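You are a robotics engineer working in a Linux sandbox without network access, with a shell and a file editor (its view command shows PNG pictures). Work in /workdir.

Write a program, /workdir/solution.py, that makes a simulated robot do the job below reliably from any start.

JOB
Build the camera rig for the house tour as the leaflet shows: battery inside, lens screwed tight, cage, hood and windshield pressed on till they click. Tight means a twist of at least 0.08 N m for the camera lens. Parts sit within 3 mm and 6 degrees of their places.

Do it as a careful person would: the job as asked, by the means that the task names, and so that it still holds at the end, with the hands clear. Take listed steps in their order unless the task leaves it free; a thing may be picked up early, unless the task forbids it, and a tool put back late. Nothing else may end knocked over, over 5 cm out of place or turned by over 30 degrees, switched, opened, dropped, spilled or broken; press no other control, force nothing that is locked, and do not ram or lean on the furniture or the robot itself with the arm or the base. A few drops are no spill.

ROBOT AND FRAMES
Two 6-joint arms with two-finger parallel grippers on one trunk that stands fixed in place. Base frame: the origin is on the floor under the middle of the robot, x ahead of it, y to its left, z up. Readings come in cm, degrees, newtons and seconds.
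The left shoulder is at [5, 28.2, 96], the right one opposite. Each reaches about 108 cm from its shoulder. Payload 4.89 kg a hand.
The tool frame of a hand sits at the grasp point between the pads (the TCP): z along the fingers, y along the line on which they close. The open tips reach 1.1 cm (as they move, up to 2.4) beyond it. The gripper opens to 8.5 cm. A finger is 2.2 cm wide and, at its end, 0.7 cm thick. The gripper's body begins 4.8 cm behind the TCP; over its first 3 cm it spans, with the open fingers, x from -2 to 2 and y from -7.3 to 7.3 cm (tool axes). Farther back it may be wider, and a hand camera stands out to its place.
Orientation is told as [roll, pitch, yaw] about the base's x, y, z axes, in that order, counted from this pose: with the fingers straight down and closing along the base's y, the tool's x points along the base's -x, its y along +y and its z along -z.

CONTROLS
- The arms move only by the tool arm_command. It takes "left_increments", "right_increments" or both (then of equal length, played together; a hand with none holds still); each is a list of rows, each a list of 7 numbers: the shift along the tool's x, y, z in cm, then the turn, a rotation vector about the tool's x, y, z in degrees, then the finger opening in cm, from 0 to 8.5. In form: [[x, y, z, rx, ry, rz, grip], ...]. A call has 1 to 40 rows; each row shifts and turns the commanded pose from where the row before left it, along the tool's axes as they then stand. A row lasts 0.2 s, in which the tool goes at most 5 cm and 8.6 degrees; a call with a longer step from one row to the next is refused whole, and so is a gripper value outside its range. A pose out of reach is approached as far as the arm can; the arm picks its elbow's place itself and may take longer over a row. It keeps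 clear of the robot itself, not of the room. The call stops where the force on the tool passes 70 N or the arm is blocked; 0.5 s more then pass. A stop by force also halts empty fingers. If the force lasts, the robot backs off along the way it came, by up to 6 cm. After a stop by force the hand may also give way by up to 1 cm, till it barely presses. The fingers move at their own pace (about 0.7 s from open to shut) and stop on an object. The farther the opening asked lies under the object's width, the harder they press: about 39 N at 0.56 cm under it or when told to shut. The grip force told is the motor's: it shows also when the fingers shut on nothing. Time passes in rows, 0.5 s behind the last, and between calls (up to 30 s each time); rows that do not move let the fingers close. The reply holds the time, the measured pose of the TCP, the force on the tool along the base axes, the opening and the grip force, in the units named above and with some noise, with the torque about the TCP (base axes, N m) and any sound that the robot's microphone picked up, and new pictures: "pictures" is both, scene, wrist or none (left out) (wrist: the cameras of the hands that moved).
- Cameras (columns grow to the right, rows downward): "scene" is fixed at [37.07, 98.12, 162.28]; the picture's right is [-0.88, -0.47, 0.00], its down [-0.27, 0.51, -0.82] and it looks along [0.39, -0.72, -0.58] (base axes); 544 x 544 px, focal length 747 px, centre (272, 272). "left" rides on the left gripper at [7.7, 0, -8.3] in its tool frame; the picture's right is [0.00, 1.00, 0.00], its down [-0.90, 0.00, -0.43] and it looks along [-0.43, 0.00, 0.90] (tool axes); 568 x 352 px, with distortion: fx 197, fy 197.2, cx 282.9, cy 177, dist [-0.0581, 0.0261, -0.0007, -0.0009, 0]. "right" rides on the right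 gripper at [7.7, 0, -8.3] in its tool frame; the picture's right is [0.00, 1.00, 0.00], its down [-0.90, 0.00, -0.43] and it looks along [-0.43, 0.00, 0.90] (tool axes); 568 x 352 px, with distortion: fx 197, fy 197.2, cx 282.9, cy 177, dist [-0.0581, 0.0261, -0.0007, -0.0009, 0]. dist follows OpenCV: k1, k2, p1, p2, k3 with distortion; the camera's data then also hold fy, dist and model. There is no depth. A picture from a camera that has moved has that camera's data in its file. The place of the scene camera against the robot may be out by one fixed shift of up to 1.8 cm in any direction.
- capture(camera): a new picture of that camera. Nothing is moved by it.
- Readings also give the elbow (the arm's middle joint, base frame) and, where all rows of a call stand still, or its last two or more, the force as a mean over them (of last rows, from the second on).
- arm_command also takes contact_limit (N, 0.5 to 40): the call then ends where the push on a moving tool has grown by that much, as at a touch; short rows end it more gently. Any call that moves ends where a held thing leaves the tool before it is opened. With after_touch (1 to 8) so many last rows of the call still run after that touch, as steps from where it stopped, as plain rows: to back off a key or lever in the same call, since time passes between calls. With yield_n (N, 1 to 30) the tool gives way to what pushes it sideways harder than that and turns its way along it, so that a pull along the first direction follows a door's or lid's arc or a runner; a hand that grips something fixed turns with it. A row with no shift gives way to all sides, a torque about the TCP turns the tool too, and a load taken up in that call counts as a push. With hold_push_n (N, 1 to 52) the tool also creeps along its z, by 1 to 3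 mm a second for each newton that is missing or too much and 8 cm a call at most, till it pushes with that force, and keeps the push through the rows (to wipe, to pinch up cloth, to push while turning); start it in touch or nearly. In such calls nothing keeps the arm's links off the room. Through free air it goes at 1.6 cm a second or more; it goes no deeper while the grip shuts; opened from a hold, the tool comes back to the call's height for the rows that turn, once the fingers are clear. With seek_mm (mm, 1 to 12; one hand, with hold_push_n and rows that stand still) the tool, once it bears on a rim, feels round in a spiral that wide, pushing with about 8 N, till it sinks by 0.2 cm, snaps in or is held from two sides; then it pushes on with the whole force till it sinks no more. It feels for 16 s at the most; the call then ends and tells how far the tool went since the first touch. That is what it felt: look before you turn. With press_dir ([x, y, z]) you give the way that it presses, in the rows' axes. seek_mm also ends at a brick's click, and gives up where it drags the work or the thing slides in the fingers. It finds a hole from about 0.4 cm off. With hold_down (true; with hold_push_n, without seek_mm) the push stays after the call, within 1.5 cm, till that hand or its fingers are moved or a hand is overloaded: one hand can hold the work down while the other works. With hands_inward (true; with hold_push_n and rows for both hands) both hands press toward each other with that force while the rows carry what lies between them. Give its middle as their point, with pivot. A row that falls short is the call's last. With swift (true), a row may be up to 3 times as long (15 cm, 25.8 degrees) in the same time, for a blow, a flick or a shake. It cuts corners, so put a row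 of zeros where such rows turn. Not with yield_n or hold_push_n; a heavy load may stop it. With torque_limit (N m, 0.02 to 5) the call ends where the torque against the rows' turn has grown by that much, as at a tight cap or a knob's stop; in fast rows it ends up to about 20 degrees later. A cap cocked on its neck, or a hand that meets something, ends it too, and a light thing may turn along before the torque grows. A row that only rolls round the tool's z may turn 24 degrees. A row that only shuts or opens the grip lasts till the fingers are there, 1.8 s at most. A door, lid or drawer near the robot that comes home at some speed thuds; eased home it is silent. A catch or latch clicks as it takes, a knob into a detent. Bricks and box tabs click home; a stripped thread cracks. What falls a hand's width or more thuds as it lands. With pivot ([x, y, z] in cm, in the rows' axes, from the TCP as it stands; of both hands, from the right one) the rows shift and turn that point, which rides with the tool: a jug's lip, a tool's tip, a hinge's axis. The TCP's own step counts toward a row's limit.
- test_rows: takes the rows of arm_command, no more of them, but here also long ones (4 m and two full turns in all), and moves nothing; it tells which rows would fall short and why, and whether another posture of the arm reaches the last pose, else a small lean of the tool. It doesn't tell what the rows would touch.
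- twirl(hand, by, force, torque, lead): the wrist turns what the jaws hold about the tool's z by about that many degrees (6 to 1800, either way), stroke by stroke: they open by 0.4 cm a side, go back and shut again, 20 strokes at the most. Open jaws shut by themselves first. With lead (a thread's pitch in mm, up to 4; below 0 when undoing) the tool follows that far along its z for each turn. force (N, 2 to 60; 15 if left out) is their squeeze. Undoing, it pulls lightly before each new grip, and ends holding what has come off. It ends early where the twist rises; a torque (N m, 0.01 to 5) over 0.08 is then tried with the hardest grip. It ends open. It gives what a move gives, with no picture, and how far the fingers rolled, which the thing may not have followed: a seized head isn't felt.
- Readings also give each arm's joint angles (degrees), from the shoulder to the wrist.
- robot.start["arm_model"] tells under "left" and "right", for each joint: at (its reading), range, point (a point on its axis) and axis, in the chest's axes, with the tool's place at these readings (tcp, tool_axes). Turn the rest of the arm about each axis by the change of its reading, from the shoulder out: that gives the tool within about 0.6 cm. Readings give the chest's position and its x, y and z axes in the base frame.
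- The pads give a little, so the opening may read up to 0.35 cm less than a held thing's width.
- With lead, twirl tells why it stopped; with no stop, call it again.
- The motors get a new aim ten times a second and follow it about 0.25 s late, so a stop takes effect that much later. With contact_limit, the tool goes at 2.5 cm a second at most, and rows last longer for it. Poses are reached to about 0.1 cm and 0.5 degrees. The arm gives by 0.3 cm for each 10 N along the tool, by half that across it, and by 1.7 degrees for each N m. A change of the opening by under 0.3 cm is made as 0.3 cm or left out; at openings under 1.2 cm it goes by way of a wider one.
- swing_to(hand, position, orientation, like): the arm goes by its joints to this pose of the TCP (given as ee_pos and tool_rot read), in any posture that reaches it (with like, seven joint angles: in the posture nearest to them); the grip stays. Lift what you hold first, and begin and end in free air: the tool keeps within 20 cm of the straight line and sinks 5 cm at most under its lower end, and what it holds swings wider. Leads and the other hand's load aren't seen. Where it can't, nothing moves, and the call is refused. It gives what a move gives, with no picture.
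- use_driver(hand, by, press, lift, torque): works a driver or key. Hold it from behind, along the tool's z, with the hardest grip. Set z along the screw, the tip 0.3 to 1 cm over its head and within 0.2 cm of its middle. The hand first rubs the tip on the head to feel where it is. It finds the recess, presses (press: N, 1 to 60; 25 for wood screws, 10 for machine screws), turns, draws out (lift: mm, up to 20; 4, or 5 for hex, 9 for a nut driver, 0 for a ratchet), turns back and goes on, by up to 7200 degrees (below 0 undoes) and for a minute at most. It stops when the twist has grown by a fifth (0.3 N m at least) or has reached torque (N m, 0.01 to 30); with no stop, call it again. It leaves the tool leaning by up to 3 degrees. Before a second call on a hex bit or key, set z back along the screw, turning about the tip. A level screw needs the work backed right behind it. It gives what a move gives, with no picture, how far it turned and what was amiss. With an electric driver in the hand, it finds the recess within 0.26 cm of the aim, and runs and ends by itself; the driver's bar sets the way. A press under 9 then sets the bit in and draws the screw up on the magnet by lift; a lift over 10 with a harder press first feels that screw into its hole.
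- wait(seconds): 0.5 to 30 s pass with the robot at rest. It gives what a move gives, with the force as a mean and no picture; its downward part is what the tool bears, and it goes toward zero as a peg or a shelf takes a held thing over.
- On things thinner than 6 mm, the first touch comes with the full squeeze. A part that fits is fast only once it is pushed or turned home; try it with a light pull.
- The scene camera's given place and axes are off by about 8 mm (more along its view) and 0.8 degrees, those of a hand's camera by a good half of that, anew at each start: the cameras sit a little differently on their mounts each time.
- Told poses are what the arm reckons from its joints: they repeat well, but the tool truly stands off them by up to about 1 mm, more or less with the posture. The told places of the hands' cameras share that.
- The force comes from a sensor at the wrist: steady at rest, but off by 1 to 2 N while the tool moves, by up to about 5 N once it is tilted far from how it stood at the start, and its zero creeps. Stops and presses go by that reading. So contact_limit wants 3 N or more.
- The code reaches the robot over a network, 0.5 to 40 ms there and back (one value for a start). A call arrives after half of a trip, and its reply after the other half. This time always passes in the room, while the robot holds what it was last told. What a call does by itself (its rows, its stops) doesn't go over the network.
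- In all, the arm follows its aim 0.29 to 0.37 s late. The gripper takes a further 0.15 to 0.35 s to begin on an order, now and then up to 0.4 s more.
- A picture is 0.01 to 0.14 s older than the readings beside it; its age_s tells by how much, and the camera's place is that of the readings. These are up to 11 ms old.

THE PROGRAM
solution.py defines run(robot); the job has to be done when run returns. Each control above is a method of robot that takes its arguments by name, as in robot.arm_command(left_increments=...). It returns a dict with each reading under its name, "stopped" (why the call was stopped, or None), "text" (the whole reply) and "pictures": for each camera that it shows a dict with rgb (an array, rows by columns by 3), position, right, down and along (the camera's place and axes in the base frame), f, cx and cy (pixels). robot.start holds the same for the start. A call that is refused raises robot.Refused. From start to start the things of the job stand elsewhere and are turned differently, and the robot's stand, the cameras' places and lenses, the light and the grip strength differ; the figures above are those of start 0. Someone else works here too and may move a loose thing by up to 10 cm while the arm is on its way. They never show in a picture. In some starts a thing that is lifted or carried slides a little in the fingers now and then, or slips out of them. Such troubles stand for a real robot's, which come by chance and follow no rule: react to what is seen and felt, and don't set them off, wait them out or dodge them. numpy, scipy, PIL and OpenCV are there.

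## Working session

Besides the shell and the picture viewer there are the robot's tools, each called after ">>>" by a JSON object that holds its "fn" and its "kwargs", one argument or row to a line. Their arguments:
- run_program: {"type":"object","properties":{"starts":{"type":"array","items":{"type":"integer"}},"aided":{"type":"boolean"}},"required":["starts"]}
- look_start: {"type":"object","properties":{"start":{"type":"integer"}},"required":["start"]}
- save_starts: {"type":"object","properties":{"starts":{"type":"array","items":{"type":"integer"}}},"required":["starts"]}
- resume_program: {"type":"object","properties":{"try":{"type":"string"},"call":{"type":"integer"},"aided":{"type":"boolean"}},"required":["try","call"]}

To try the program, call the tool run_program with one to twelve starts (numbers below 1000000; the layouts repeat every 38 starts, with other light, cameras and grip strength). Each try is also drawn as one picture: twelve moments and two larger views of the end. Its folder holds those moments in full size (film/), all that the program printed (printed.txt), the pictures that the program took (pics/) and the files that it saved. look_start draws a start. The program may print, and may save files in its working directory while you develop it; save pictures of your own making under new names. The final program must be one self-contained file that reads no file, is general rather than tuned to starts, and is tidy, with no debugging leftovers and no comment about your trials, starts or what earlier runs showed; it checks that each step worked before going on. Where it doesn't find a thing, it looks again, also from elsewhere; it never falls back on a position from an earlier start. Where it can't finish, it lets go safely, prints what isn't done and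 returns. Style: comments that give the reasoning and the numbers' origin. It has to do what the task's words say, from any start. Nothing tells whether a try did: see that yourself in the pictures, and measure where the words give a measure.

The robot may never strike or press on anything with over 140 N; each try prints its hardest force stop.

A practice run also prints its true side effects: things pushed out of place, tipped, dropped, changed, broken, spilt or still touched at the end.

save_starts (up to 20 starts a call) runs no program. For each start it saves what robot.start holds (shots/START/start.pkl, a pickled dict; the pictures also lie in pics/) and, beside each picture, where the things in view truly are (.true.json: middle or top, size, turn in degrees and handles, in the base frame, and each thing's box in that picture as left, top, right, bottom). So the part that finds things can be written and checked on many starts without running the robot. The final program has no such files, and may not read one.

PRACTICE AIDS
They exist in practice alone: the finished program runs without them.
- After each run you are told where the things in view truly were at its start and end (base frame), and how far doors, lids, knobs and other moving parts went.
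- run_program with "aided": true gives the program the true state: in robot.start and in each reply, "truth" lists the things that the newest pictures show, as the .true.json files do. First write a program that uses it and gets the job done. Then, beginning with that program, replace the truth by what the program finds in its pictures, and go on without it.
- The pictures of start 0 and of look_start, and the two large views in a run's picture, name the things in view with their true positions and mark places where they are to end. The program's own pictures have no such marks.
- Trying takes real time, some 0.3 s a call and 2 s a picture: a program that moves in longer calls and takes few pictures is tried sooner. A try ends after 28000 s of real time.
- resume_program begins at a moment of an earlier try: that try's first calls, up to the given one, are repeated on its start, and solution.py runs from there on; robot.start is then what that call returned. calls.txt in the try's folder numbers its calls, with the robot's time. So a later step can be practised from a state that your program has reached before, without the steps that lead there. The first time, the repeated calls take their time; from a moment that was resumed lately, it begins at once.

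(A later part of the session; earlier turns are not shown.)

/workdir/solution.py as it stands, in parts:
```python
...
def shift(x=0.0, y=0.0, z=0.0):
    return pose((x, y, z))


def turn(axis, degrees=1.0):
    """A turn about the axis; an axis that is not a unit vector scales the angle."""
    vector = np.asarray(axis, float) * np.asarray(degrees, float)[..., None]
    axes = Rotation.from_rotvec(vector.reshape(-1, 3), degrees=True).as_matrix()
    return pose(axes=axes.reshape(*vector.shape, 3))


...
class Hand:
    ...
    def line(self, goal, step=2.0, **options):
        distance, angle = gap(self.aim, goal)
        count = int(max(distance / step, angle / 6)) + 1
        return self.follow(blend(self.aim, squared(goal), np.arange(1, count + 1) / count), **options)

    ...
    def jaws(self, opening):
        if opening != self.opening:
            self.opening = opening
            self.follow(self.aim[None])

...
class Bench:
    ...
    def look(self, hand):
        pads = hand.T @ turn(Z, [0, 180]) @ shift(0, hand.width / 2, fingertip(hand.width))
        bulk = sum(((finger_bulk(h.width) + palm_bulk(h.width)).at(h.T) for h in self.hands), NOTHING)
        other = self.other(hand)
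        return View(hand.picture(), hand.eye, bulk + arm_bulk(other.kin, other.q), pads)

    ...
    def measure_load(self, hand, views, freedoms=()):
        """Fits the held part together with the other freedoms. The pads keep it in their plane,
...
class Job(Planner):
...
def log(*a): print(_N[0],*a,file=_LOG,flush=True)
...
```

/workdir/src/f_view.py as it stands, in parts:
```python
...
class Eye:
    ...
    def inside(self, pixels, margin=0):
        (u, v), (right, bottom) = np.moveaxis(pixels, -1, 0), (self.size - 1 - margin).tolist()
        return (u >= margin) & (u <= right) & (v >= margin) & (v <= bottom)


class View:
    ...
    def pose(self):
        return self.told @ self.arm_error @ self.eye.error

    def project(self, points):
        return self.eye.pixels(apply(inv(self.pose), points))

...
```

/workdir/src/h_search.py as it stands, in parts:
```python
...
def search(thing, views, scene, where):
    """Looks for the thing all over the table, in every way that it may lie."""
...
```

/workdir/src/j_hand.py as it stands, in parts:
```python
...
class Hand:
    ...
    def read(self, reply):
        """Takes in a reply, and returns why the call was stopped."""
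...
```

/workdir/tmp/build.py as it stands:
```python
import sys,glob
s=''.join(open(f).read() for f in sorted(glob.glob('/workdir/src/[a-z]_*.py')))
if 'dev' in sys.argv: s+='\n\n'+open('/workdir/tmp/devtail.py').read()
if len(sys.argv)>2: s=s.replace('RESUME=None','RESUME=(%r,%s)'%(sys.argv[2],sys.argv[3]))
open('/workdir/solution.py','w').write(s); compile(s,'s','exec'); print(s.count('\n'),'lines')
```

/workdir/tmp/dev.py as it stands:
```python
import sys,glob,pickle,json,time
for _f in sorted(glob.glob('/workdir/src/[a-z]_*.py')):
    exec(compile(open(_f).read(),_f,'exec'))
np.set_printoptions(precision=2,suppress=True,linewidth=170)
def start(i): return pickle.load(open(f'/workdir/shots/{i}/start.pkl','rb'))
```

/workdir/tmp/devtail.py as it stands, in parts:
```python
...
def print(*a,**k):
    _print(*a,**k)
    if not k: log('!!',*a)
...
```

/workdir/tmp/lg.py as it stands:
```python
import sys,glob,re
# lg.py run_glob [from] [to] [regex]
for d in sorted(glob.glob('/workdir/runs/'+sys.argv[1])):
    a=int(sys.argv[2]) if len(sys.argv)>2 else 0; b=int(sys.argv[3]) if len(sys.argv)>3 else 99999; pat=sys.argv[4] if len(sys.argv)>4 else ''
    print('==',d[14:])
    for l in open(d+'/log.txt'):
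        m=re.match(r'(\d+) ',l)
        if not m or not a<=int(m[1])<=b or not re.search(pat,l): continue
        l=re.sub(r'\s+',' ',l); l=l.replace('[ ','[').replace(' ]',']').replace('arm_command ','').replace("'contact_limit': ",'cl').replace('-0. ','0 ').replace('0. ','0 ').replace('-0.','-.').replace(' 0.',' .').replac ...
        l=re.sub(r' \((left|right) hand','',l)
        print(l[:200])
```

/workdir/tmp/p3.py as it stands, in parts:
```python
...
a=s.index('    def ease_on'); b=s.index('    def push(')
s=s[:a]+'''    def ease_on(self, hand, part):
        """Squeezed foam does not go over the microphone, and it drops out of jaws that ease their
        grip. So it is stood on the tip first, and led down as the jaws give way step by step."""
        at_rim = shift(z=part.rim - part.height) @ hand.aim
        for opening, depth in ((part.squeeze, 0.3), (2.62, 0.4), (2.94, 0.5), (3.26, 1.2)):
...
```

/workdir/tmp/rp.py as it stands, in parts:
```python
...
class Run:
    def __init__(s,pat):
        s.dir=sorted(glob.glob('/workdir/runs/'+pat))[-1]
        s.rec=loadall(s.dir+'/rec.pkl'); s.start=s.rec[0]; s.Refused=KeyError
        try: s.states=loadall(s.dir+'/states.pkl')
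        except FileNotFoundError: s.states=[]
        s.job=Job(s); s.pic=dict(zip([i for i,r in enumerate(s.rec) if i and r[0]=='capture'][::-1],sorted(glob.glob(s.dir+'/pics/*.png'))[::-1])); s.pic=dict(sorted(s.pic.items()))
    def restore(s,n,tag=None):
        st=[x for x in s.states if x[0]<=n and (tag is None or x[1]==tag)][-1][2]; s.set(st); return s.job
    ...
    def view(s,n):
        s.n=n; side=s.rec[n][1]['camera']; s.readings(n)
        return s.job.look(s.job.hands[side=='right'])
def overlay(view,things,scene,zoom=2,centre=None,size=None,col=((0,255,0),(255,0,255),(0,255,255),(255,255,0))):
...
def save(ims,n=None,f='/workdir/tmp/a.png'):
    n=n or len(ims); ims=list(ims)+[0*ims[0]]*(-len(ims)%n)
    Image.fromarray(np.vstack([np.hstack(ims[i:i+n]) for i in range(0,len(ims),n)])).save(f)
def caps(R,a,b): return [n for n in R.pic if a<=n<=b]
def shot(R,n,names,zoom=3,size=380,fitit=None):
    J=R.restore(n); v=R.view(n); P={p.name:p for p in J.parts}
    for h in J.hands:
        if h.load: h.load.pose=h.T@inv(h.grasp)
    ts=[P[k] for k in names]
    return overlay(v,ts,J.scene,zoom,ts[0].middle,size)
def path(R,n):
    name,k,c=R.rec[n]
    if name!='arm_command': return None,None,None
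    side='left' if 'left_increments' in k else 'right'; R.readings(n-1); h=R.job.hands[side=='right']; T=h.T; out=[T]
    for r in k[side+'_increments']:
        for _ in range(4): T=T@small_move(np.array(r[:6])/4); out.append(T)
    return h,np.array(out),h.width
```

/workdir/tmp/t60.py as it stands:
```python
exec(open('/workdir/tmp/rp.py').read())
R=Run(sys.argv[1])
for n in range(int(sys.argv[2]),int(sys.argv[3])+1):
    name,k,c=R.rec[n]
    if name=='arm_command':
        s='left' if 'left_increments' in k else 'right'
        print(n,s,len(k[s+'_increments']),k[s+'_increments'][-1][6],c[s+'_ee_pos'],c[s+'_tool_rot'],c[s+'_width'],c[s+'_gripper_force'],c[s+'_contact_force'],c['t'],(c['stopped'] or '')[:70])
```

```bash
cd /workdir; python tmp/lg.py '044_start83' 335 361 | grep -v SEATED | sed 's/host.*rel/rel/' | cut -c1-150; python tmp/t60.py 044_start83 350 379; cat > tmp/t61.py <<'E'
exec(open('/workdir/tmp/rp.py').read())
R=Run('044_start83')
cs=caps(R,359,377); print(cs)
ims=[shot(R,n,['microphone','windshield'],3,380) for n in cs if R.restore(n).parts[-1].pose is not None]
R=Run('044_start79')
ims+=[shot(R,n,['filter'],3,380) for n in (473,535,727)]+[shot(R,caps(R,900,950)[k],['filter'],4,380) for k in (-9,-11,-12)]
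save(ims,4)
E
python tmp/t61.py
```

```text
== 044_start83
335 load [.1 .15 -.28 .77 .1 -.03] .83 rel [.17 .21 4.61 .66 -.04 .] 
338 load [-.09 -.09 .02 -.38 .42 -.] .80 rel [-.1 .04 2.24 -.43 .29 -.] 
340 > l {cl7} [-.3, -1.4, 1.5] [row 21] 
340 at [-.01 .02 -.06 .07 -.01 -.] 
344 plan windshield left w3.4 lean 2 final 854s 
350 confirm [-.02 .11 .14 -1.33 .36 .67] .65 
354 closed windshield 2.48 
355 > l {cl15} [.0, -.7, .1] [row 5): the held thing left the tool; the commanded pose is now the measured one] 
356 plan windshield left held final 876s 
361 load [-.39 .62 -1.51 -16.84 -9.47 .07] .47 rel [-.61 .66 5.53 -16.66 -9.42 -.] 
351 left 1 4.779999999999999 [67.15, -13.23, 82.71] [0.5, 0.3, -67.9] 4.76 0.0 [-0.4, -0.5, 0.1] 813.7 
352 left 10 4.779999999999999 [67.22, -13.24, 77.79] [0.5, 0.4, -67.9] 4.76 0.1 [-0.2, -1.0, 0.8] 816.3 
353 left 4 4.779999999999999 [67.23, -13.24, 77.18] [0.5, 0.3, -67.9] 4.76 0.0 [-0.5, -0.8, 0.6] 817.7 
354 left 1 2.3 [67.23, -13.24, 77.17] [0.5, 0.3, -67.9] 2.48 3.6 [-0.4, -0.9, 0.6] 819.0 
355 left 5 2.3 [67.18, -13.23, 80.16] [0.6, 0.2, -67.9] 2.57 0.1 [0.0, -0.7, 0.1] 821.2 stopped in row 5 (left hand): the held thing left the tool; the comman
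356 left 1 2.3 [67.2, -13.23, 80.26] [0.6, 0.2, -67.9] 2.57 4.9 [-0.1, -0.6, 0.0] 822.0 
357 left 17 2.3 [76.43, 8.37, 100.66] [0.1, 0.2, -85.2] 2.52 3.7 [-0.1, -0.7, 0.1] 826.6 
358 right 20 8.5 [77.0, -2.05, 96.96] [-24.0, 56.5, -110.4] 8.52 0.0 [0.2, -1.9, 0.1] 831.5 
359 right 1 8.5 [77.0, -2.05, 96.94] [-23.9, 56.5, -110.4] 8.52 0.1 [0.8, -1.5, 0.0] 832.4 
362 left 4 2.3 [76.79, 5.9, 99.15] [-0.1, 19.4, -85.3] 2.48 3.5 [-0.2, -2.7, 4.6] 835.3 
363 left 1 2.3 [76.91, 6.01, 99.01] [0.0, 19.4, -85.4] 2.45 4.0 [-0.3, -3.2, 5.8] 836.1 
366 left 4 2.3 [76.9, 7.76, 100.28] [-0.4, 0.5, -85.5] 2.45 3.2 [-0.3, -0.8, -0.4] 838.7 
367 left 1 2.3 [76.74, 7.6, 100.4] [-0.7, 0.0, -85.5] 2.45 3.4 [-0.2, -0.5, -0.1] 839.5 
368 left 7 2.3 [76.77, 7.61, 99.76] [-0.7, 0.0, -85.5] 2.45 3.2 [-0.3, -0.8, 0.4] 841.5 
369 left 1 2.62 [76.77, 7.61, 99.78] [-0.7, 0.0, -85.5] 3.55 1.1 [-0.5, -0.7, 0.4] 843.6 
370 left 2 2.62 [76.77, 7.62, 99.68] [-0.7, 0.0, -85.5] 2.57 0.1 [-0.2, -0.9, 0.3] 844.7 
371 left 1 2.94 [76.77, 7.62, 99.69] [-0.7, 0.0, -85.5] 2.96 0.1 [-0.3, -0.9, 0.4] 846.1 
372 left 1 2.94 [76.78, 7.64, 99.6] [-0.7, 0.0, -85.5] 2.96 0.0 [-0.3, -0.5, 0.2] 846.9 
373 left 1 3.26 [76.78, 7.64, 99.6] [-0.7, 0.0, -85.5] 3.28 0.2 [-0.3, -0.7, 0.2] 848.3 
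374 left 8 3.26 [76.75, 7.63, 98.81] [-0.7, 0.0, -85.5] 3.28 0.0 [0.0, -0.9, 0.5] 850.5 
377 left 5 3.26 [76.77, 7.62, 100.03] [-0.7, 0.0, -85.5] 3.28 0.0 [0.0, -0.6, -0.1] 853.7 
378 left 1 2.3 [76.77, 7.62, 100.03] [-0.7, 0.0, -85.5] 2.28 0.1 [0.0, -0.6, -0.1] 854.9 
379 left 5 2.3 [76.79, 7.66, 105.04] [-0.7, 0.0, -85.5] 2.28 0.0 [-0.1, -1.1, -0.4] 857.5 
[360, 361, 364, 365, 375, 376]
```

View /workdir/tmp/a.png

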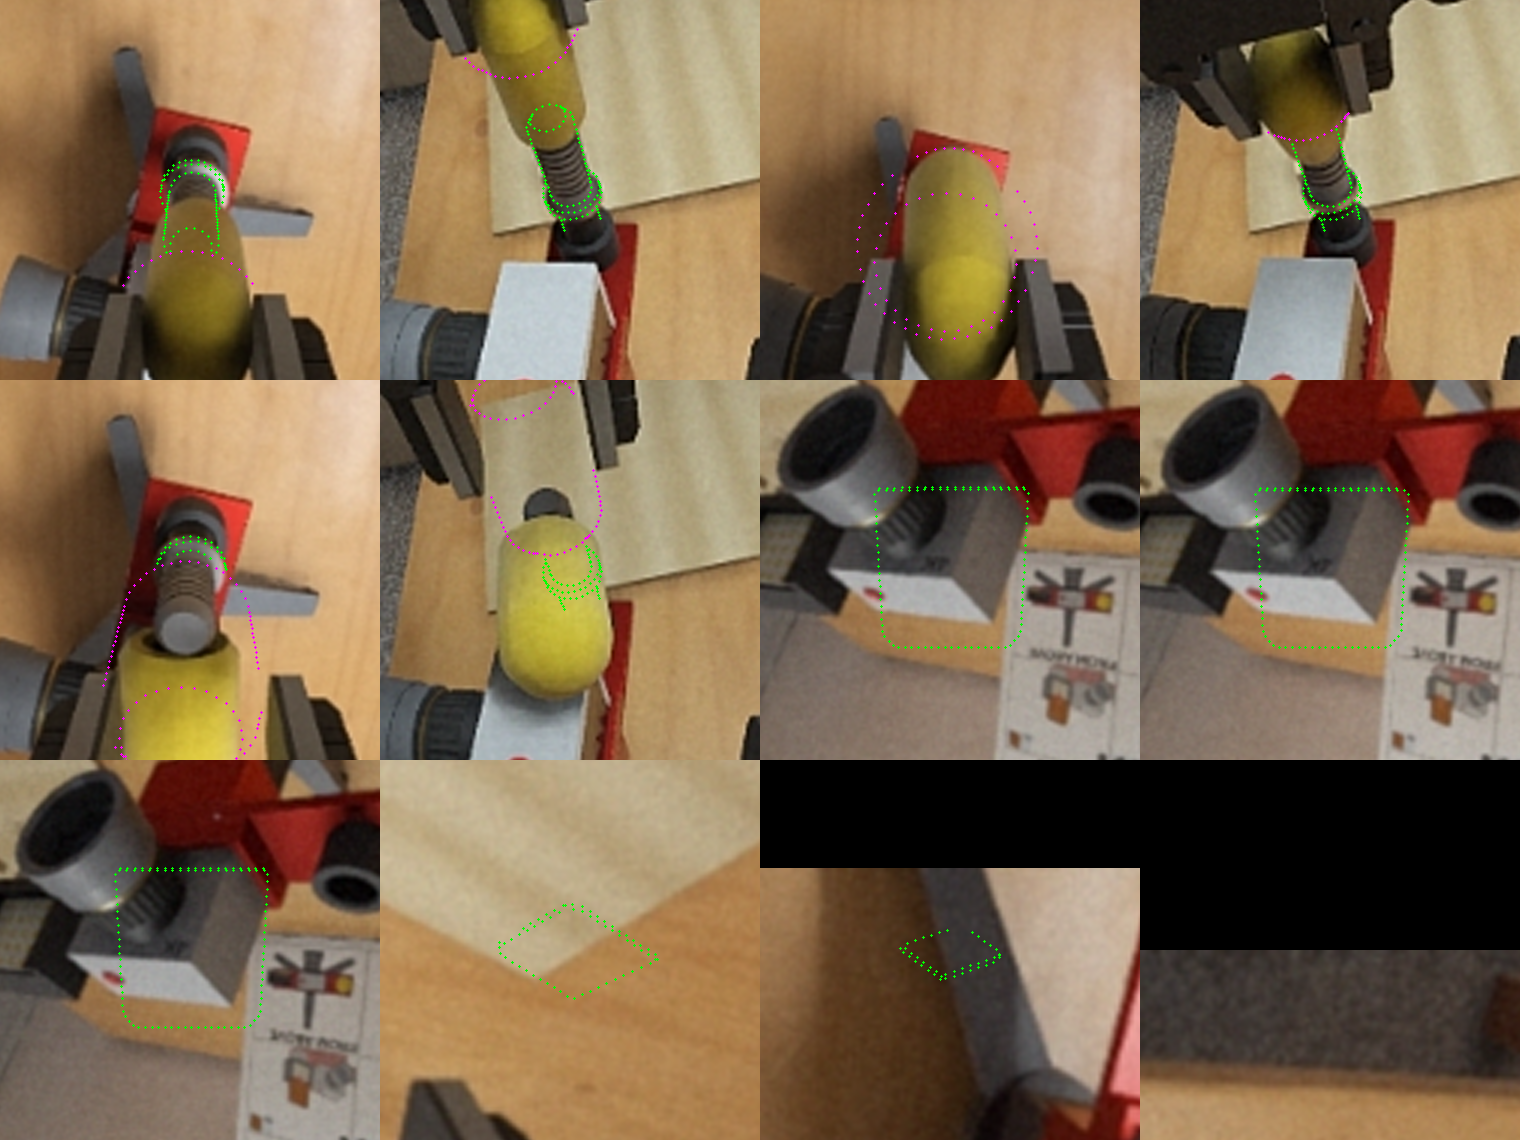

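```bash
cd /workdir; grep -i -A6 windshield runs/024_start20/printed.txt | cut -c1-160 | head -24; cat > tmp/x2.py <<'E'


def _run(robot):
    job=Job(robot); part=job.parts[-1]; hand=[h for h in job.hands if h.load][0]
    def meas():
        views=[job.look(h) for h in job.hands]; job.measure_load(hand,views)
    hand.hold=None
    hand.line(shift(z=3)@hand.aim,0.7); T0=hand.aim
    for o in (2.3,1.7,1.21,0):
        hand.jaws(o); out=[(hand.width,hand.pinch)]; meas()
        for k in range(10):
            hand.line(shift(z=3)@T0@turn(Y,20*(k%2)),0.7,contact_limit=15); out.append((hand.width,hand.pinch))
            hand.line(T0,2); out.append((hand.width,hand.pinch))
        log('!!',o,out); meas()
E
python tmp/build.py dev 035_start5 107; cat tmp/x2.py >> solution.py
```

```text
    windshield ([95.1, -18.2, 79.8], -92.0, 0)
[-9.    2.12  1.69  1.19  1.2   2.    3.    1.9  -9.   -9.   -9.   -9.  ]
    windshield ([77.6, 6.5, 97.8], -92.0, 0)
in [ 0.13 -0.01  0.3 ] [-0.   0.3  0.2] F [ 1.  -0.3  0.9] M [ 0.03  0.16 -0.02] w 2.55 []
[-0.02 -0.01 -0.33]
    windshield ([77.6, 6.5, 93.0], -92.0, 0)
    cage ([77.6, -0.3, 85.4], -90.0, 0)
5 [-0.01 -0.01 -0.79] [ 1.3 -0.1  1.4] []
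8 [-0.03  0.   -1.56] [ 1.1 -0.9  1.6] []
12 [-0.07  0.01 -2.87] [ 0.8 -0.4  4.9] []
16 [-0.07  0.02 -3.38] [ 0.6 -0.5  0.8] ['stopped in row 3 (right hand): the held thing left the tool; the commanded pose is now the measured one']
20 [-0.03 -0.04 -4.89] [ 0.6 -3.1  6.5] []
--
    windshield ([77.5, 6.5, 90.9], -94.0, 1)
    cage ([77.6, -0.3, 85.4], -90.0, 0)
    microphone ([24.5, -22.5, 1.1], 112.0, 90)
    windshield ([77.5, 6.5, 90.9], -95.0, 0)
    cage ([77.6, -0.3, 85.4], -90.0, 0)
    microphone ([24.5, -22.5, 1.1], 112.0, 90)
2534 lines
```

>>> {"fn": "resume_program", "kwargs": {
  "try": "035_start5",
  "call": 432
}}

```text
start 5: the program ran to its end; ended at 1195 s after 100 calls; force stops 0; side effects: rig shield is still touched; picture: runs/045_start5/film.png
truly, at the start (base frame, cm): tripod grip middle [78.5, -5.3, 79.0], turned -6.0 degrees; battery pack middle [76.0, 19.0, 77.9], turned 15.0 degrees; video camera middle [65.3, 11.0, 76.3], turned 56.0 degrees; video light middle [96.4, -44.0, 77.2], turned 105.0 degrees; light filter middle [73.9, -43.0, 77.4], turned -90.0 degrees; microphone middle [75.5, -34.9, 78.8], turned -66.0 degrees; camera cage middle [92.7, 21.3, 77.4], turned 113.0 degrees; camera lens middle [95.0, -29.6, 75.9], turned -38.0 degrees; lens hood middle [66.4, -31.1, 75.0], turned -57.0 degrees; foam windshield middle [88.4, -18.8, 75.7], turned 10.0 degrees; parts board middle [81.0, -35.5, 75.2], turned -90.0 degrees; parts board middle [81.0, 21.5, 75.0], turned -90.0 degrees
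truly, at the end (base frame, cm): tripod grip middle [78.9, -0.7, 79.0], turned -91.0 degrees; video camera middle [76.6, -0.6, 89.0], turned -91.0 degrees; video light middle [76.5, -7.6, 89.4], turned -91.0 degrees; light filter middle [75.5, -7.6, 91.4], turned 89.0 degrees; microphone middle [76.9, 6.0, 90.3], turned -99.0 degrees; camera cage middle [76.8, -0.7, 85.4], turned -91.0 degrees; camera lens middle [73.7, -0.6, 89.6], turned 89.0 degrees; lens hood middle [71.8, -0.6, 89.6], turned -91.0 degrees; foam windshield middle [76.6, 6.3, 100.6], turned -16.0 degrees; parts board middle [81.0, 21.5, 75.0], turned -90.0 degrees; leaflet middle [109.0, -7.0, 87.3], turned -90.0 degrees
calls 100 249s cpu 5s
```

```bash
cd /workdir; cat runs/045*/log.txt | cut -c1-420; ls runs/045*/pics | tail -3; python - <<'E'
from PIL import Image
import glob,numpy as np
f=sorted(glob.glob('/workdir/runs/045*/pics/*.png'))[-16:]
ims=[np.array(Image.open(x).convert('RGB'))[:,134:434] for x in f[2::4]+f[3::4]]
Image.fromarray(np.vstack([np.hstack(ims[:4]),np.hstack(ims[4:])])).save('/workdir/tmp/a.png')
E
```

```text
3  load [ 0.11 -0.1  -0.06 -0.39  0.53  0.1 ] 0.83
23 !! 2.3 [(2.44, 3.5), (2.44, 2.6), (2.44, 3.2), (2.44, 3.6), (2.44, 3.3), (2.44, 3.5), (2.44, 3.2), (2.44, 3.3), (2.44, 3.6), (2.44, 3.1), (2.44, 3.8), (2.44, 3.0), (2.44, 3.2), (2.44, 2.7), (2.44, 2.8), (2.44, 3.6), (2.44, 3.5), (2.44, 3.7), (2.44, 3.6), (2.44, 3.2), (2.44, 2.8)]
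25  load [-0.02  0.01  0.02  0.18  0.3   0.11] 0.83
28  load [ 0.03 -0.03 -0.03  0.1  -0.7   0.26] 0.78
48 !! 1.7 [(1.88, 10.4), (1.88, 10.2), (1.88, 10.6), (1.88, 9.9), (1.88, 9.5), (1.88, 10.6), (1.88, 9.9), (1.88, 9.6), (1.88, 10.1), (1.88, 9.4), (1.88, 9.2), (1.88, 9.7), (1.88, 9.8), (1.88, 10.0), (1.88, 9.5), (1.88, 9.4), (1.88, 10.1), (1.88, 9.3), (1.88, 9.6), (1.88, 9.9), (1.88, 8.7)]
50  load [ 0.09  0.3  -0.01  4.72 -1.34  0.28] 0.86
53  load [-0.01  0.   -0.01  0.09  0.18  0.62] 0.82
73 !! 1.21 [(1.68, 18.6), (1.68, 18.3), (1.68, 18.4), (1.68, 18.2), (1.68, 18.1), (1.68, 18.0), (1.64, 18.0), (1.68, 18.3), (1.68, 18.0), (1.64, 18.4), (1.68, 18.5), (1.68, 18.8), (1.68, 17.8), (1.68, 17.9), (1.64, 18.0), (1.68, 18.4), (1.68, 18.4), (1.68, 18.4), (1.68, 18.1), (1.68, 17.7), (1.68, 18.1)]
75  load [-0.01 -0.01 -0.02  0.04  0.22  0.22] 0.82
78  load [ 0.01 -0.04 -0.02 -0.07 -0.36  0.35] 0.83
98 !! 0 [(1.48, 40.7), (1.48, 40.9), (1.48, 40.4), (1.48, 40.7), (1.48, 39.7), (1.48, 40.2), (1.48, 40.4), (1.48, 40.1), (1.44, 39.3), (1.48, 39.3), (1.48, 39.1), (1.44, 38.8), (1.44, 39.0), (1.44, 39.2), (1.44, 39.0), (1.48, 39.0), (1.48, 39.4), (1.48, 39.3), (1.48, 39.1), (1.48, 38.9), (1.48, 38.8)]
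100  load [ 0.18  0.61  0.08  2.37 -0.51  0.57] 0.79
100 !! calls 100 249s cpu 5s
585_left.png
586_right.json
586_right.png
```

```bash
cd /workdir; cat > tmp/t62.py <<'E'
import glob,re,numpy as np,collections
D=collections.defaultdict(list)
for d in sorted(glob.glob('/workdir/runs/0[34]*')):
    if d[14:17] not in ('032','037','041','043','044') and int(d[14:17])<46: continue
    try: L=open(d+'/log.txt').read().split('\n')
    except Exception: continue
    cur=None; ev=''
    for l in L:
        m=re.search(r'closed (\w+)',l)
        if m and cur is None: cur=m[1]; ev=''
        if '!!' in l or 'confirm' in l: cur=None
        if cur and 'left the tool' in l: ev+='L'
        m=re.search(r' load \[(.*?)\]',l)
        if m and cur:
            v=np.array(m[1].split(),float); D[cur].append((round(float(np.linalg.norm(v[:3])),1),int(np.linalg.norm(v[3:5])),d[-2:]+ev)); cur=None
for k,v in D.items(): print(k,len(v),sorted([x for x in v if x[0]>.45 or x[1]>6 or 'L' in x[2]])[::-1])
E
python tmp/t62.py
```

```text
tripod 38 [(3.0, 0, 't0'), (2.9, 1, '30'), (0.5, 0, '24')]
battery 39 [(0.5, 3, '49')]
cage 33 [(0.7, 0, 't5'), (0.6, 1, '78'), (0.6, 1, '40'), (0.6, 0, '80'), (0.6, 0, '25')]
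camera 107 [(1.4, 18, '27'), (1.0, 28, '27')]
lens 48 [(0.7, 0, '54')]
hood 31 [(0.8, 6, '76')]
light 35 [(2.0, 3, '83'), (0.6, 3, '79')]
filter 28 [(0.5, 0, 't0')]
microphone 35 [(2.2, 21, '78'), (1.6, 16, '78'), (0.5, 2, '77')]
windshield 31 [(2.3, 3, '80LL'), (1.7, 19, '83L'), (1.3, 28, 't7'), (0.8, 2, '34'), (0.8, 2, '34'), (0.8, 1, 't7'), (0.7, 4, '74'), (0.5, 5, '72'), (0.5, 3, '60'), (0.3, 11, '26'), (0.3, 9, '34')]
```

```bash
cd /workdir; ls runs/044_start79/pics | tail -2; ls runs/044_start79/pics | wc -l; python - <<'E'
exec(open('/workdir/tmp/rp.py').read())
R=Run('044_start79'); print(len([r for r in R.rec[1:] if r[0]=='capture']),len(R.pic)); import os
print([os.path.basename(f) for f in sorted(glob.glob(R.dir+'/pics/*.png'))][:8])
R=Run('044_start83'); print(len([r for r in R.rec[1:] if r[0]=='capture']),len(glob.glob(R.dir+'/pics/*.png')))
print([i for i,r in enumerate(R.rec) if i and r[0]=='capture'][:6],[os.path.basename(f) for f in sorted(glob.glob(R.dir+'/pics/*.png'))][:8])
E
```

```text
999_right.json
999_right.png
576
285 285
['000_left.png', '000_right.png', '000_scene.png', '004_left.png', '006_left.png', '009_left.png', '011_left.png', '014_left.png']
300 303
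[3, 5, 7, 9, 11, 13] ['000_left.png', '000_right.png', '000_scene.png', '003_left.png', '006_left.png', '009_left.png', '011_left.png', '014_left.png']
```

```bash
cd /workdir; sed -i "s|sorted(glob.glob(s.dir+'/pics/\*.png'))\[::-1\]|sorted(glob.glob(s.dir+'/pics/*.png'),key=lambda f:int(f.split('/')[-1].split('_')[0]))[::-1]|" tmp/rp.py; cat > tmp/t61.py <<'E'
exec(open('/workdir/tmp/rp.py').read())
R=Run('044_start79')
ims=[shot(R,n,['filter'],3,380) for n in (473,535,727)]
for a,b,n0 in ((311,363,363),(848,896,896)):
    J=R.restore(n0,'advance'); F=J.parts[7]; vs=[R.view(n) for n in caps(R,a,b)]
    vs=[v for v in vs if v.eye.inside(v.project(F.middle),20)]; vs.sort(key=lambda v:np.linalg.norm(v.pose[:3,3]-F.middle))
    ims+=[overlay(v,[F],J.scene,4,F.middle,380) for v in vs[:2 if a<400 else 3]]
    print(F.pose)
save(ims,4)
E
python tmp/t61.py; python tmp/t60.py 044_start79 364 369;  python tmp/t60.py 044_start79 474 485; python tmp/t60.py 044_start79 843 848; python tmp/t60.py 044_start79 898 902
```

```text
[[ 0.63 -0.3  -0.71 91.4 ]
 [-0.75  0.   -0.66 -6.7 ]
 [ 0.2   0.95 -0.22 76.55]
 [ 0.    0.    0.    1.  ]]
[[ 0.77  0.02 -0.64 89.74]
 [-0.64  0.   -0.77 -4.93]
 [-0.02  1.    0.02 74.93]
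 [ 0.    0.    0.    1.  ]]
364 right 1 0.0 [84.51, -0.42, 93.09] [57.6, 32.9, 3.1] 0.0 33.8 [-2.6, -4.9, -1.4] 833.8 
365 right 13 0.0 [89.24, -8.54, 82.57] [-0.1, -25.0, 0.2] 0.0 34.1 [0.1, 0.7, 1.5] 837.0 
366 right 30 0.0 [89.22, -8.52, 78.9] [-0.1, -24.9, 0.2] 0.0 34.0 [0.2, 0.4, 1.7] 843.7 
367 right 1 0.0 [89.24, -8.51, 78.81] [-0.1, -24.9, 0.2] 0.0 33.8 [0.7, -0.1, 2.1] 844.5 
368 right 18 0.0 [90.46, -1.72, 78.75] [-0.1, -24.9, 0.2] 0.0 34.0 [0.7, 0.1, 1.1] 848.8 
369 right 5 0.0 [90.44, -1.73, 81.72] [-0.1, -24.9, 0.2] 0.0 33.7 [0.2, 1.0, 1.1] 850.6 
474 right 3 6.0 [89.57, -7.76, 84.07] [0.0, -0.1, 42.0] 6.01 0.1 [-0.4, 0.3, 0.8] 1072.9 
475 right 1 6.0 [89.38, -7.87, 84.02] [0.1, 0.0, 41.9] 6.01 0.0 [-0.1, 0.1, 0.3] 1073.7 
476 right 10 6.0 [89.39, -7.88, 79.12] [0.1, 0.0, 41.9] 6.01 0.1 [-0.1, -0.5, 0.6] 1076.4 
477 right 3 6.0 [89.39, -7.89, 78.55] [0.1, 0.0, 41.9] 6.01 0.1 [0.0, 0.0, 0.6] 1077.6 
478 right 13 6.0 [89.42, -7.9, 78.02] [0.0, 0.0, 41.9] 6.01 0.0 [-0.3, 0.1, 0.5] 1080.3 stopped in row 11 (right hand): the force on the tool changed by as mu
479 right 2 5.3999999999999995 [89.44, -7.9, 78.15] [0.0, 0.0, 41.9] 5.39 0.1 [-0.1, -0.8, 1.2] 1081.3 
480 right 2 5.0 [89.43, -7.91, 78.22] [0.0, 0.0, 41.9] 4.99 0.3 [0.0, -0.2, 1.0] 1082.5 
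481 right 2 4.699999999999999 [89.44, -7.93, 78.27] [-0.1, 0.0, 41.9] 4.71 0.1 [0.4, -1.0, 1.3] 1084.2 
482 right 2 4.3999999999999995 [89.43, -7.87, 78.32] [-0.1, 0.0, 41.9] 4.43 0.1 [-0.4, -0.4, 0.5] 1085.9 
483 right 1 4.1 [89.44, -7.88, 78.35] [-0.2, 0.0, 41.9] 4.15 0.6 [0.1, -1.0, 1.2] 1087.4 
484 right 1 6.0 [89.44, -7.89, 78.35] [-0.2, 0.0, 41.9] 6.04 0.0 [-0.1, -0.2, 0.2] 1088.7 
485 right 7 6.0 [89.45, -7.89, 85.3] [-0.2, 0.0, 41.9] 6.04 0.0 [-0.4, -0.1, -0.2] 1092.1 
843 right 1 0.0 [84.55, -0.37, 93.15] [58.1, 32.7, 3.1] 0.0 26.6 [-2.2, -4.8, -1.2] 1794.6 
844 right 13 0.0 [87.88, -6.9, 80.7] [0.1, -25.0, -0.1] 0.0 26.8 [0.0, 0.3, 2.0] 1797.9 
845 right 30 0.0 [87.91, -6.83, 77.68] [0.0, -25.1, -0.1] 0.0 31.6 [0.2, 0.1, 3.1] 1804.3 stopped in row 29 (right hand): the force on the tool changed by as mu
846 right 1 0.0 [87.9, -6.83, 77.67] [0.0, -25.1, -0.1] 0.0 32.3 [0.6, 0.0, 4.0] 1805.2 
847 right 18 0.0 [91.44, -0.72, 77.59] [0.0, -25.0, -0.1] 0.0 26.8 [0.2, 0.1, 1.6] 1809.4 
848 right 5 0.0 [91.42, -0.72, 80.58] [0.0, -25.0, -0.1] 0.0 26.4 [0.6, 0.7, 0.9] 1811.2 
898 right 13 0.0 [87.78, -6.97, 80.71] [-0.2, -25.1, -0.1] 0.0 26.4 [0.8, 0.1, 1.8] 1918.3 
899 right 30 0.0 [87.8, -6.99, 77.67] [-0.2, -25.1, -0.1] 0.0 31.7 [0.5, 0.3, 3.2] 1924.6 stopped in row 29 (right hand): the force on the tool changed by as mu
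900 right 1 0.0 [87.8, -6.98, 77.66] [-0.2, -25.1, -0.1] 0.0 31.8 [0.0, 0.0, 4.5] 1925.5 
901 right 18 0.0 [91.35, -0.89, 77.62] [-0.2, -25.1, -0.1] 0.0 26.4 [0.4, 0.3, 1.4] 1929.7 
902 right 5 0.0 [91.32, -0.88, 80.56] [-0.2, -25.1, -0.1] 0.0 26.0 [0.7, 0.1, 1.2] 1931.5 
```

View /workdir/tmp/a.png

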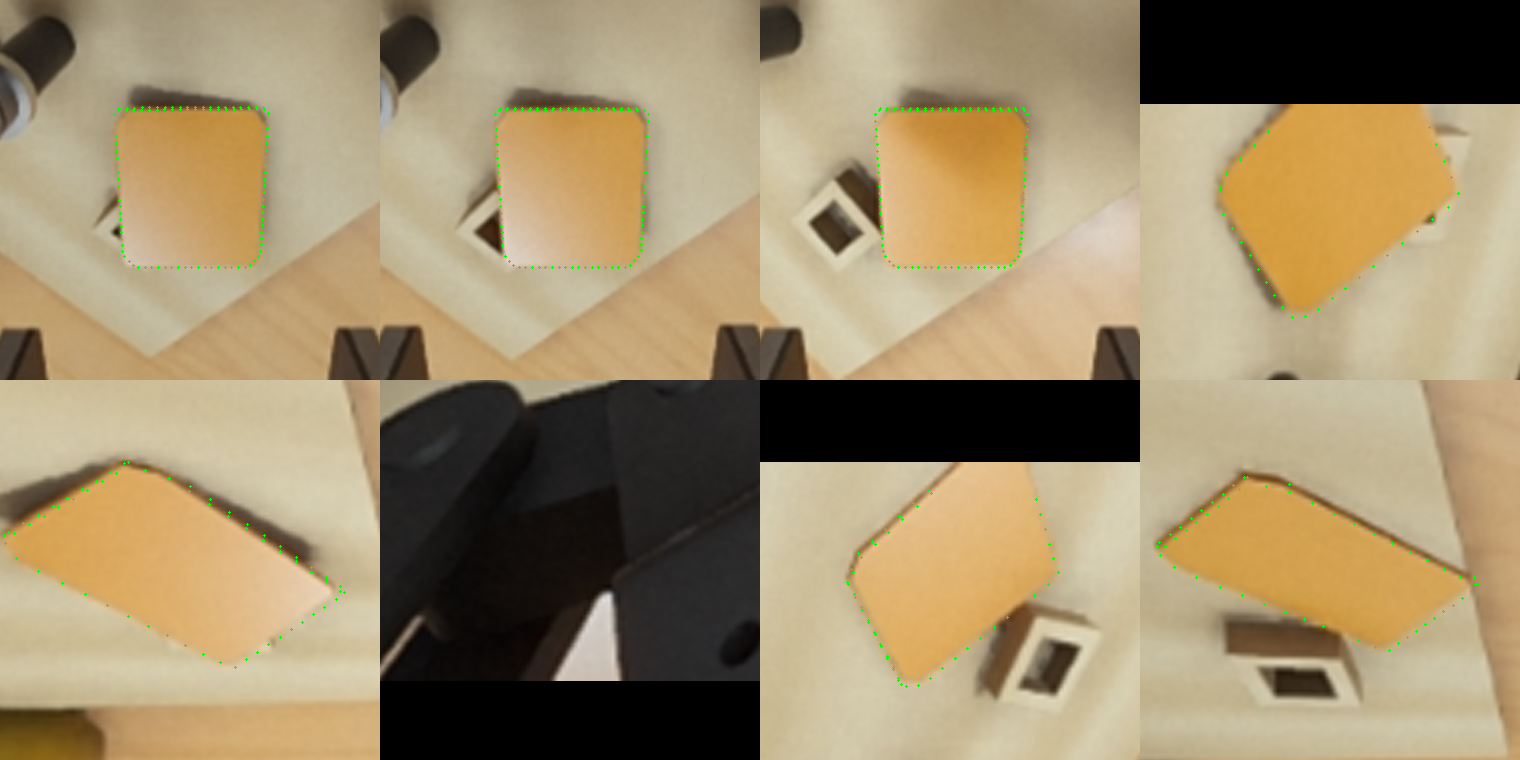

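```bash
cd /workdir; python tmp/lg.py '044_start76' 30 110 '!!|plan tripod|load|>|confirm|find trip' | cut -c1-150 | head -14; python tmp/lg.py '044_start76' 300 380 '!!|plan wind|>|confirm|find'| cut -c1-150 | tail -7; python tmp/lg.py '044_start78' 270 500 | grep -v SEATED | sed 's/host\(.*\)rel/\1rel/' | cut -c1-150; python tmp/lg.py '044_start83' 225 238 | cut -c1-150
```

```text
== 044_start76
30 find tripod .84 [86.86 2.24 79.2] [0 0 1.] 
30 plan tripod left w3.0 lean 15 final 162s 
34 confirm [-.01 .11 0 -.01 -.01 .01] .84 
39 plan tripod left held final 183s 
41 load [-.09 0 -.06 0 -.16 .] .84 
43 > l {cl3.5} [-1.5, .9, -.9] [row 2] 
44 !! Looking again, since something is in the way of setting the tripod down. 
65 plan tripod left held final 224s 
69 load [-.04 0 -.85 0 -.67 .01] .87 
71 > l {cl3.5} [.3, .2, -4.6] [row 9] 
77 confirm [0 -.11 .01 -.12 .1 -.03] .94 
88 load [.11 .06 -.06 -.17 .04 .24] .90 host [-.02 .01 -.07 0 .03 -.01] .84 rel [.11 .02 7.83 -.21 .07 .19] 
91 load [0 .01 -.01 -.12 -.05 .11] .88 host [-.01 0 -.01 -.01 .01 -.04] .83 rel [.11 0 5.23 -.35 .03 .29] 
== 044_start76
315 > r {cl7} [1.7, .9, .6] [row 21] 
319 plan windshield right w3.4 lean 0 final 788s 
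323 confirm [.01 .05 .04 .01 -.16 -.03] .75 
329 !! Looking again, since the fingers did not close on the windshield as they should. 
378 plan windshield right w3.4 lean 1 final 895s 
== 044_start78
272 plan microphone right w1.6 lean 15 final 653s 
275 confirm [-.08 -.22 -.22 -.06 .14 -3.3] .74 
279 closed microphone 1.55 
280 plan microphone right held final 664s 
284 load [.13 -.53 1.5 16.54 .55 .07] .47  [.01 -.04 -.01 -.01 .05 -.03] .77 rel [.23 -.54 6.39 16.65 .29 -.] 
285 plan microphone right held (rest, array([78.95, 15.06, 75.9]), array([-.5 , .87, .])) 686s 
293 load [.06 -.96 .56 -3.12 -.17 .03] .48 
297 > r {cl3.5} [1.0, -.8, 3.0] [row 4] 
298 !! Looking again, since something is in the way of setting the microphone down. 
321 plan microphone right held final 760s 
326 load [-.08 1.94 2.37 23.52 .65 -.31] .62  [.01 .01 -.02 .06 .02 .14] .91 rel [.02 1.96 7.1 23.72 .98 -.] 
327 plan microphone right held (rest, array([76.06, 20.05, 75.9]), array([., 1., .])) 784s 
332 load [-.01 .17 -.28 -.34 -.02 .01] .45 
334 > r {} [-.6, -1.8, 3.4] [row 2): the held thing left the tool; the commanded pose is now the measured one] 
335 !! Looking again, since the microphone has slipped out of the right hand. 
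378 find microphone .83 [82. 17.99 75.89] [-.1 .99 -.] 
378 plan microphone left w1.6 lean 6 final 895s 
382 confirm [.07 -.02 0 -.09 .14 -2.5] .83 
386 closed microphone 1.55 
387 plan microphone left held final 913s 
391 load [-.05 -.51 2.19 21.62 1.87 .03] .38  [.02 -.06 .03 -.01 -.01 .27] .78 rel [.08 -.6 6.93 21.72 1.75 -.] 
392 !! Looking again, since the microphone and the cage are not seen as they should be. 
415 plan microphone left held (rest, array([74.45, 43.56, 75.1]), array([., 1., .])) 983s 
422 > l {} [.8, -.5, -1.2] [row 1): the held thing left the tool; the commanded pose is now the measured one] 
423 !! Looking again, since the microphone has slipped out of the left hand. 
467 find microphone .87 [74.7 51.27 75.08] [.14 .99 -.] 
467 plan microphone left w1.6 lean 7 final 1076s 
471 confirm [.07 -.04 .04 .02 .17 -.45] .85 
475 closed microphone 1.55 
476 plan microphone left held final 1090s 
482 load [.04 -.03 -.08 .28 -.23 .] .82  [.03 -.04 .01 -.01 -.02 .29] .80 rel [.03 -.1 4.66 .45 -.15 .] 
485 load [.03 .05 .01 .03 -.17 -.] .88  [.04 0 -.02 .1 0 .2] .91 rel [-.04 -.06 2.25 .03 -.19 .] 
487 > l {cl7} [-.6, .3, -.5] [row 21] 
487 at [-.03 .03 -.03 .03 -.22 -.] 
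491 plan windshield right w3.4 lean 0 final 1116s 
495 confirm [.01 .1 .03 -.28 -.46 6.12] .65 
500 closed windshield 2.45 
== 044_start83
225 plan light right held final 604s 
232 load [-.34 .08 -2. .3 3.54 .63] .78 host [.13 -.22 .14 .01 0 1.3] .42 rel [1.81 1.48 2.41 .24 3.35 8.13] 
237 load [.49 -.08 .03 -.63 -4.3 -.28] .88 host [-.04 -.13 .05 -.02 .01 .51] .30 rel [1.44 -.31 2.06 -.34 -4.28 .73] 
238 !! Looking again, since the light and the cage are not seen as they should be. 
```

```bash
cd /workdir; sed -n '/^class Backdrop/,$p' src/f_view.py; cat src/c_bulk.py | sed -n 6,92p
```

```text
class Backdrop:
    """What a view should show of the things that are known, to weigh guesses against."""

    def __init__(self, view, things):
        self.view, self.back = view, inv(view.pose)
        self.depth = np.full(len(view.eye.rays), 500.0, np.float32)
        self.paint = np.full(len(view.eye.rays), ROOM)
        for thing in [None, *things]:
            hit, depth, paint = view.draw(thing)
            nearer = depth < self.depth[hit]
            self.depth[hit[nearer]], self.paint[hit[nearer]] = depth[nearer], paint[nearer]
        # A single pixel counts for 3 at most, since neighbouring ones err together.
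        known = view.odds[np.arange(len(self.paint)), self.paint]
        # What is seen against a known part, or against the leaflet's print, counts for less.
        most = np.where(self.paint <= PAPER, 0.7, 3).astype(np.float32)
        self.gains = np.clip(view.odds - known[:, None], -3, most[:, None])

    def cells(self, points):
        """For points in the camera's frame: the number of the ray, and whether they are seen."""
        eye = self.view.eye
        pixels = eye.pixels(points)
        seen = eye.inside(pixels) & (points[..., 2] > 3)
        column, row = np.moveaxis(((pixels + 0.5) / 2).astype(np.int32), -1, 0)
        cell = (row * eye.grid_shape[1] + column) * seen
        distance = np.sqrt(np.einsum("...i,...i->...", points, points))
        return cell, seen & (distance < self.depth[cell] + 0.5)

class Bulk:
    """Boxes with rounded corners that enclose something; poses may be stacked, (..., n, 4, 4)."""

    def __init__(self, poses, halves, radii):
        self.poses, self.halves, self.radii = poses, halves, radii

    def __add__(self, other):
        lead = np.broadcast_shapes(self.poses.shape[:-3], other.poses.shape[:-3])
        poses = [np.broadcast_to(b.poses, lead + b.poses.shape[-3:]) for b in (self, other)]
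        return Bulk(np.concatenate(poses, -3), np.vstack([self.halves, other.halves]),
                    np.r_[self.radii, other.radii])

    def at(self, T):
        return Bulk(T[..., None, :, :] @ self.poses, self.halves, self.radii)

    def grown(self, margin):
        return Bulk(self.poses, self.halves, self.radii + margin)

    def reach(self, direction):
        """How far it extends in a unit direction."""
        extents = (np.abs(direction @ self.poses[..., :3, :3]) * self.halves).sum(-1)
        return (self.poses[..., :3, 3] @ direction + extents + self.radii).max(-1)

    def clearance(self, others, enough=2.0):
        """For each stacked pose the gap to the others: never too large, below 0 on overlap."""
        mine, theirs = self.poses.reshape(-1, len(self.radii), 4, 4), others.poses.reshape(-1, 4, 4)
        least = np.full(len(mine), float(enough))
        axes, places = theirs[:, :3, :3], theirs[:, :3, 3]
        centres = mine[..., :3, 3] @ np.swapaxes(axes, 0, 1).reshape(3, -1)
        centres = centres.reshape(*mine.shape[:2], len(axes), 3)
        centres -= np.einsum("kij,ki->kj", axes, places)
        outside = np.linalg.norm(np.maximum(np.abs(centres) - others.halves, 0), axis=-1)
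        reach = np.linalg.norm(self.halves, axis=1) + self.radii
        m, i, k = np.nonzero(outside - reach[:, None] - others.radii < enough)
        # Each near pair in the other box's frame. The gap along any line is a lower bound; it is
        # exact along a face's normal, across two edges, or between the nearest points.
        R, t = np.swapaxes(axes[k], 1, 2) @ mine[m, i, :3, :3], centres[m, i, k]
        a, b, point = self.halves[i], others.halves[k], t
        for _ in range(3):
            on_other = np.clip(point, -b, b)
            local = np.clip(np.einsum("pij,pi->pj", R, on_other - t), -a, a)
            point = t + np.einsum("pij,pj->pi", R, local)
        own = np.swapaxes(R, 1, 2)
        lines = unit(np.concatenate([np.broadcast_to(np.eye(3), R.shape), own,
                                     (point - np.clip(point, -b, b))[:, None]]
                                    + [np.cross(own, e) for e in np.eye(3)], 1))
        gaps = (np.abs(lines @ t[..., None]) - np.abs(lines) @ b[..., None]
                - np.abs(lines @ R) @ a[..., None])[..., 0]
        gaps[np.linalg.norm(lines, axis=-1) < 0.5] = -np.inf
        np.minimum.at(least, m, gaps.max(1, initial=-np.inf) - self.radii[i] - others.radii[k])
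        return least

    def cast(self, eye, rays):
        """For unit rays from the eye: the distance to the first box that does not hold the eye."""
        depth = np.full(len(rays), np.inf)
        for T, half, radius in zip(self.poses.reshape(-1, 4, 4), self.halves, self.radii):
            toward, half = T[:3, 3] - eye, half + radius
            near = np.flatnonzero(toward @ toward - (rays @ toward) ** 2 < half @ half)
            slope = rays[near] @ T[:3, :3] + 1e-12
            middle, reach = toward @ T[:3, :3] / slope, half / np.abs(slope)
            first = (middle - reach).max(1)
            hit = (first < (middle + reach).min(1)) & (first > 0)
            depth[near[hit]] = np.minimum(depth[near[hit]], first[hit])
        return depth


NOTHING = Bulk(np.zeros((0, 4, 4)), np.zeros((0, 3)), np.zeros(0))


def crate(x, y, z, radius=0.0):
    """A box along the axes; each extent is a (from, to) pair, or a size about zero."""
    ends = np.array([span(x), span(y), span(z)], float)
    return Bulk(pose(ends.mean(1))[None], np.abs(ends @ [-0.5, 0.5])[None], np.array([radius]))


def bar(a, b, radius, width=0.0):
    """A rod from a to b, widened across itself toward x."""
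    a, b = np.array(a, float), np.array(b, float)
    across = X if abs(unit(b - a)[0]) < 0.99 else Y
    return crate(width, 0, (0, np.linalg.norm(b - a)), radius).at(frame(a, b - a, across))


def drum(radius, z):
    """An eight-sided prism round a cylinder along z."""
    side = crate(2 * radius, 0.83 * radius, z)
    return sum((side.at(turn(Z, a)) for a in (45, 90, 135)), side)
```

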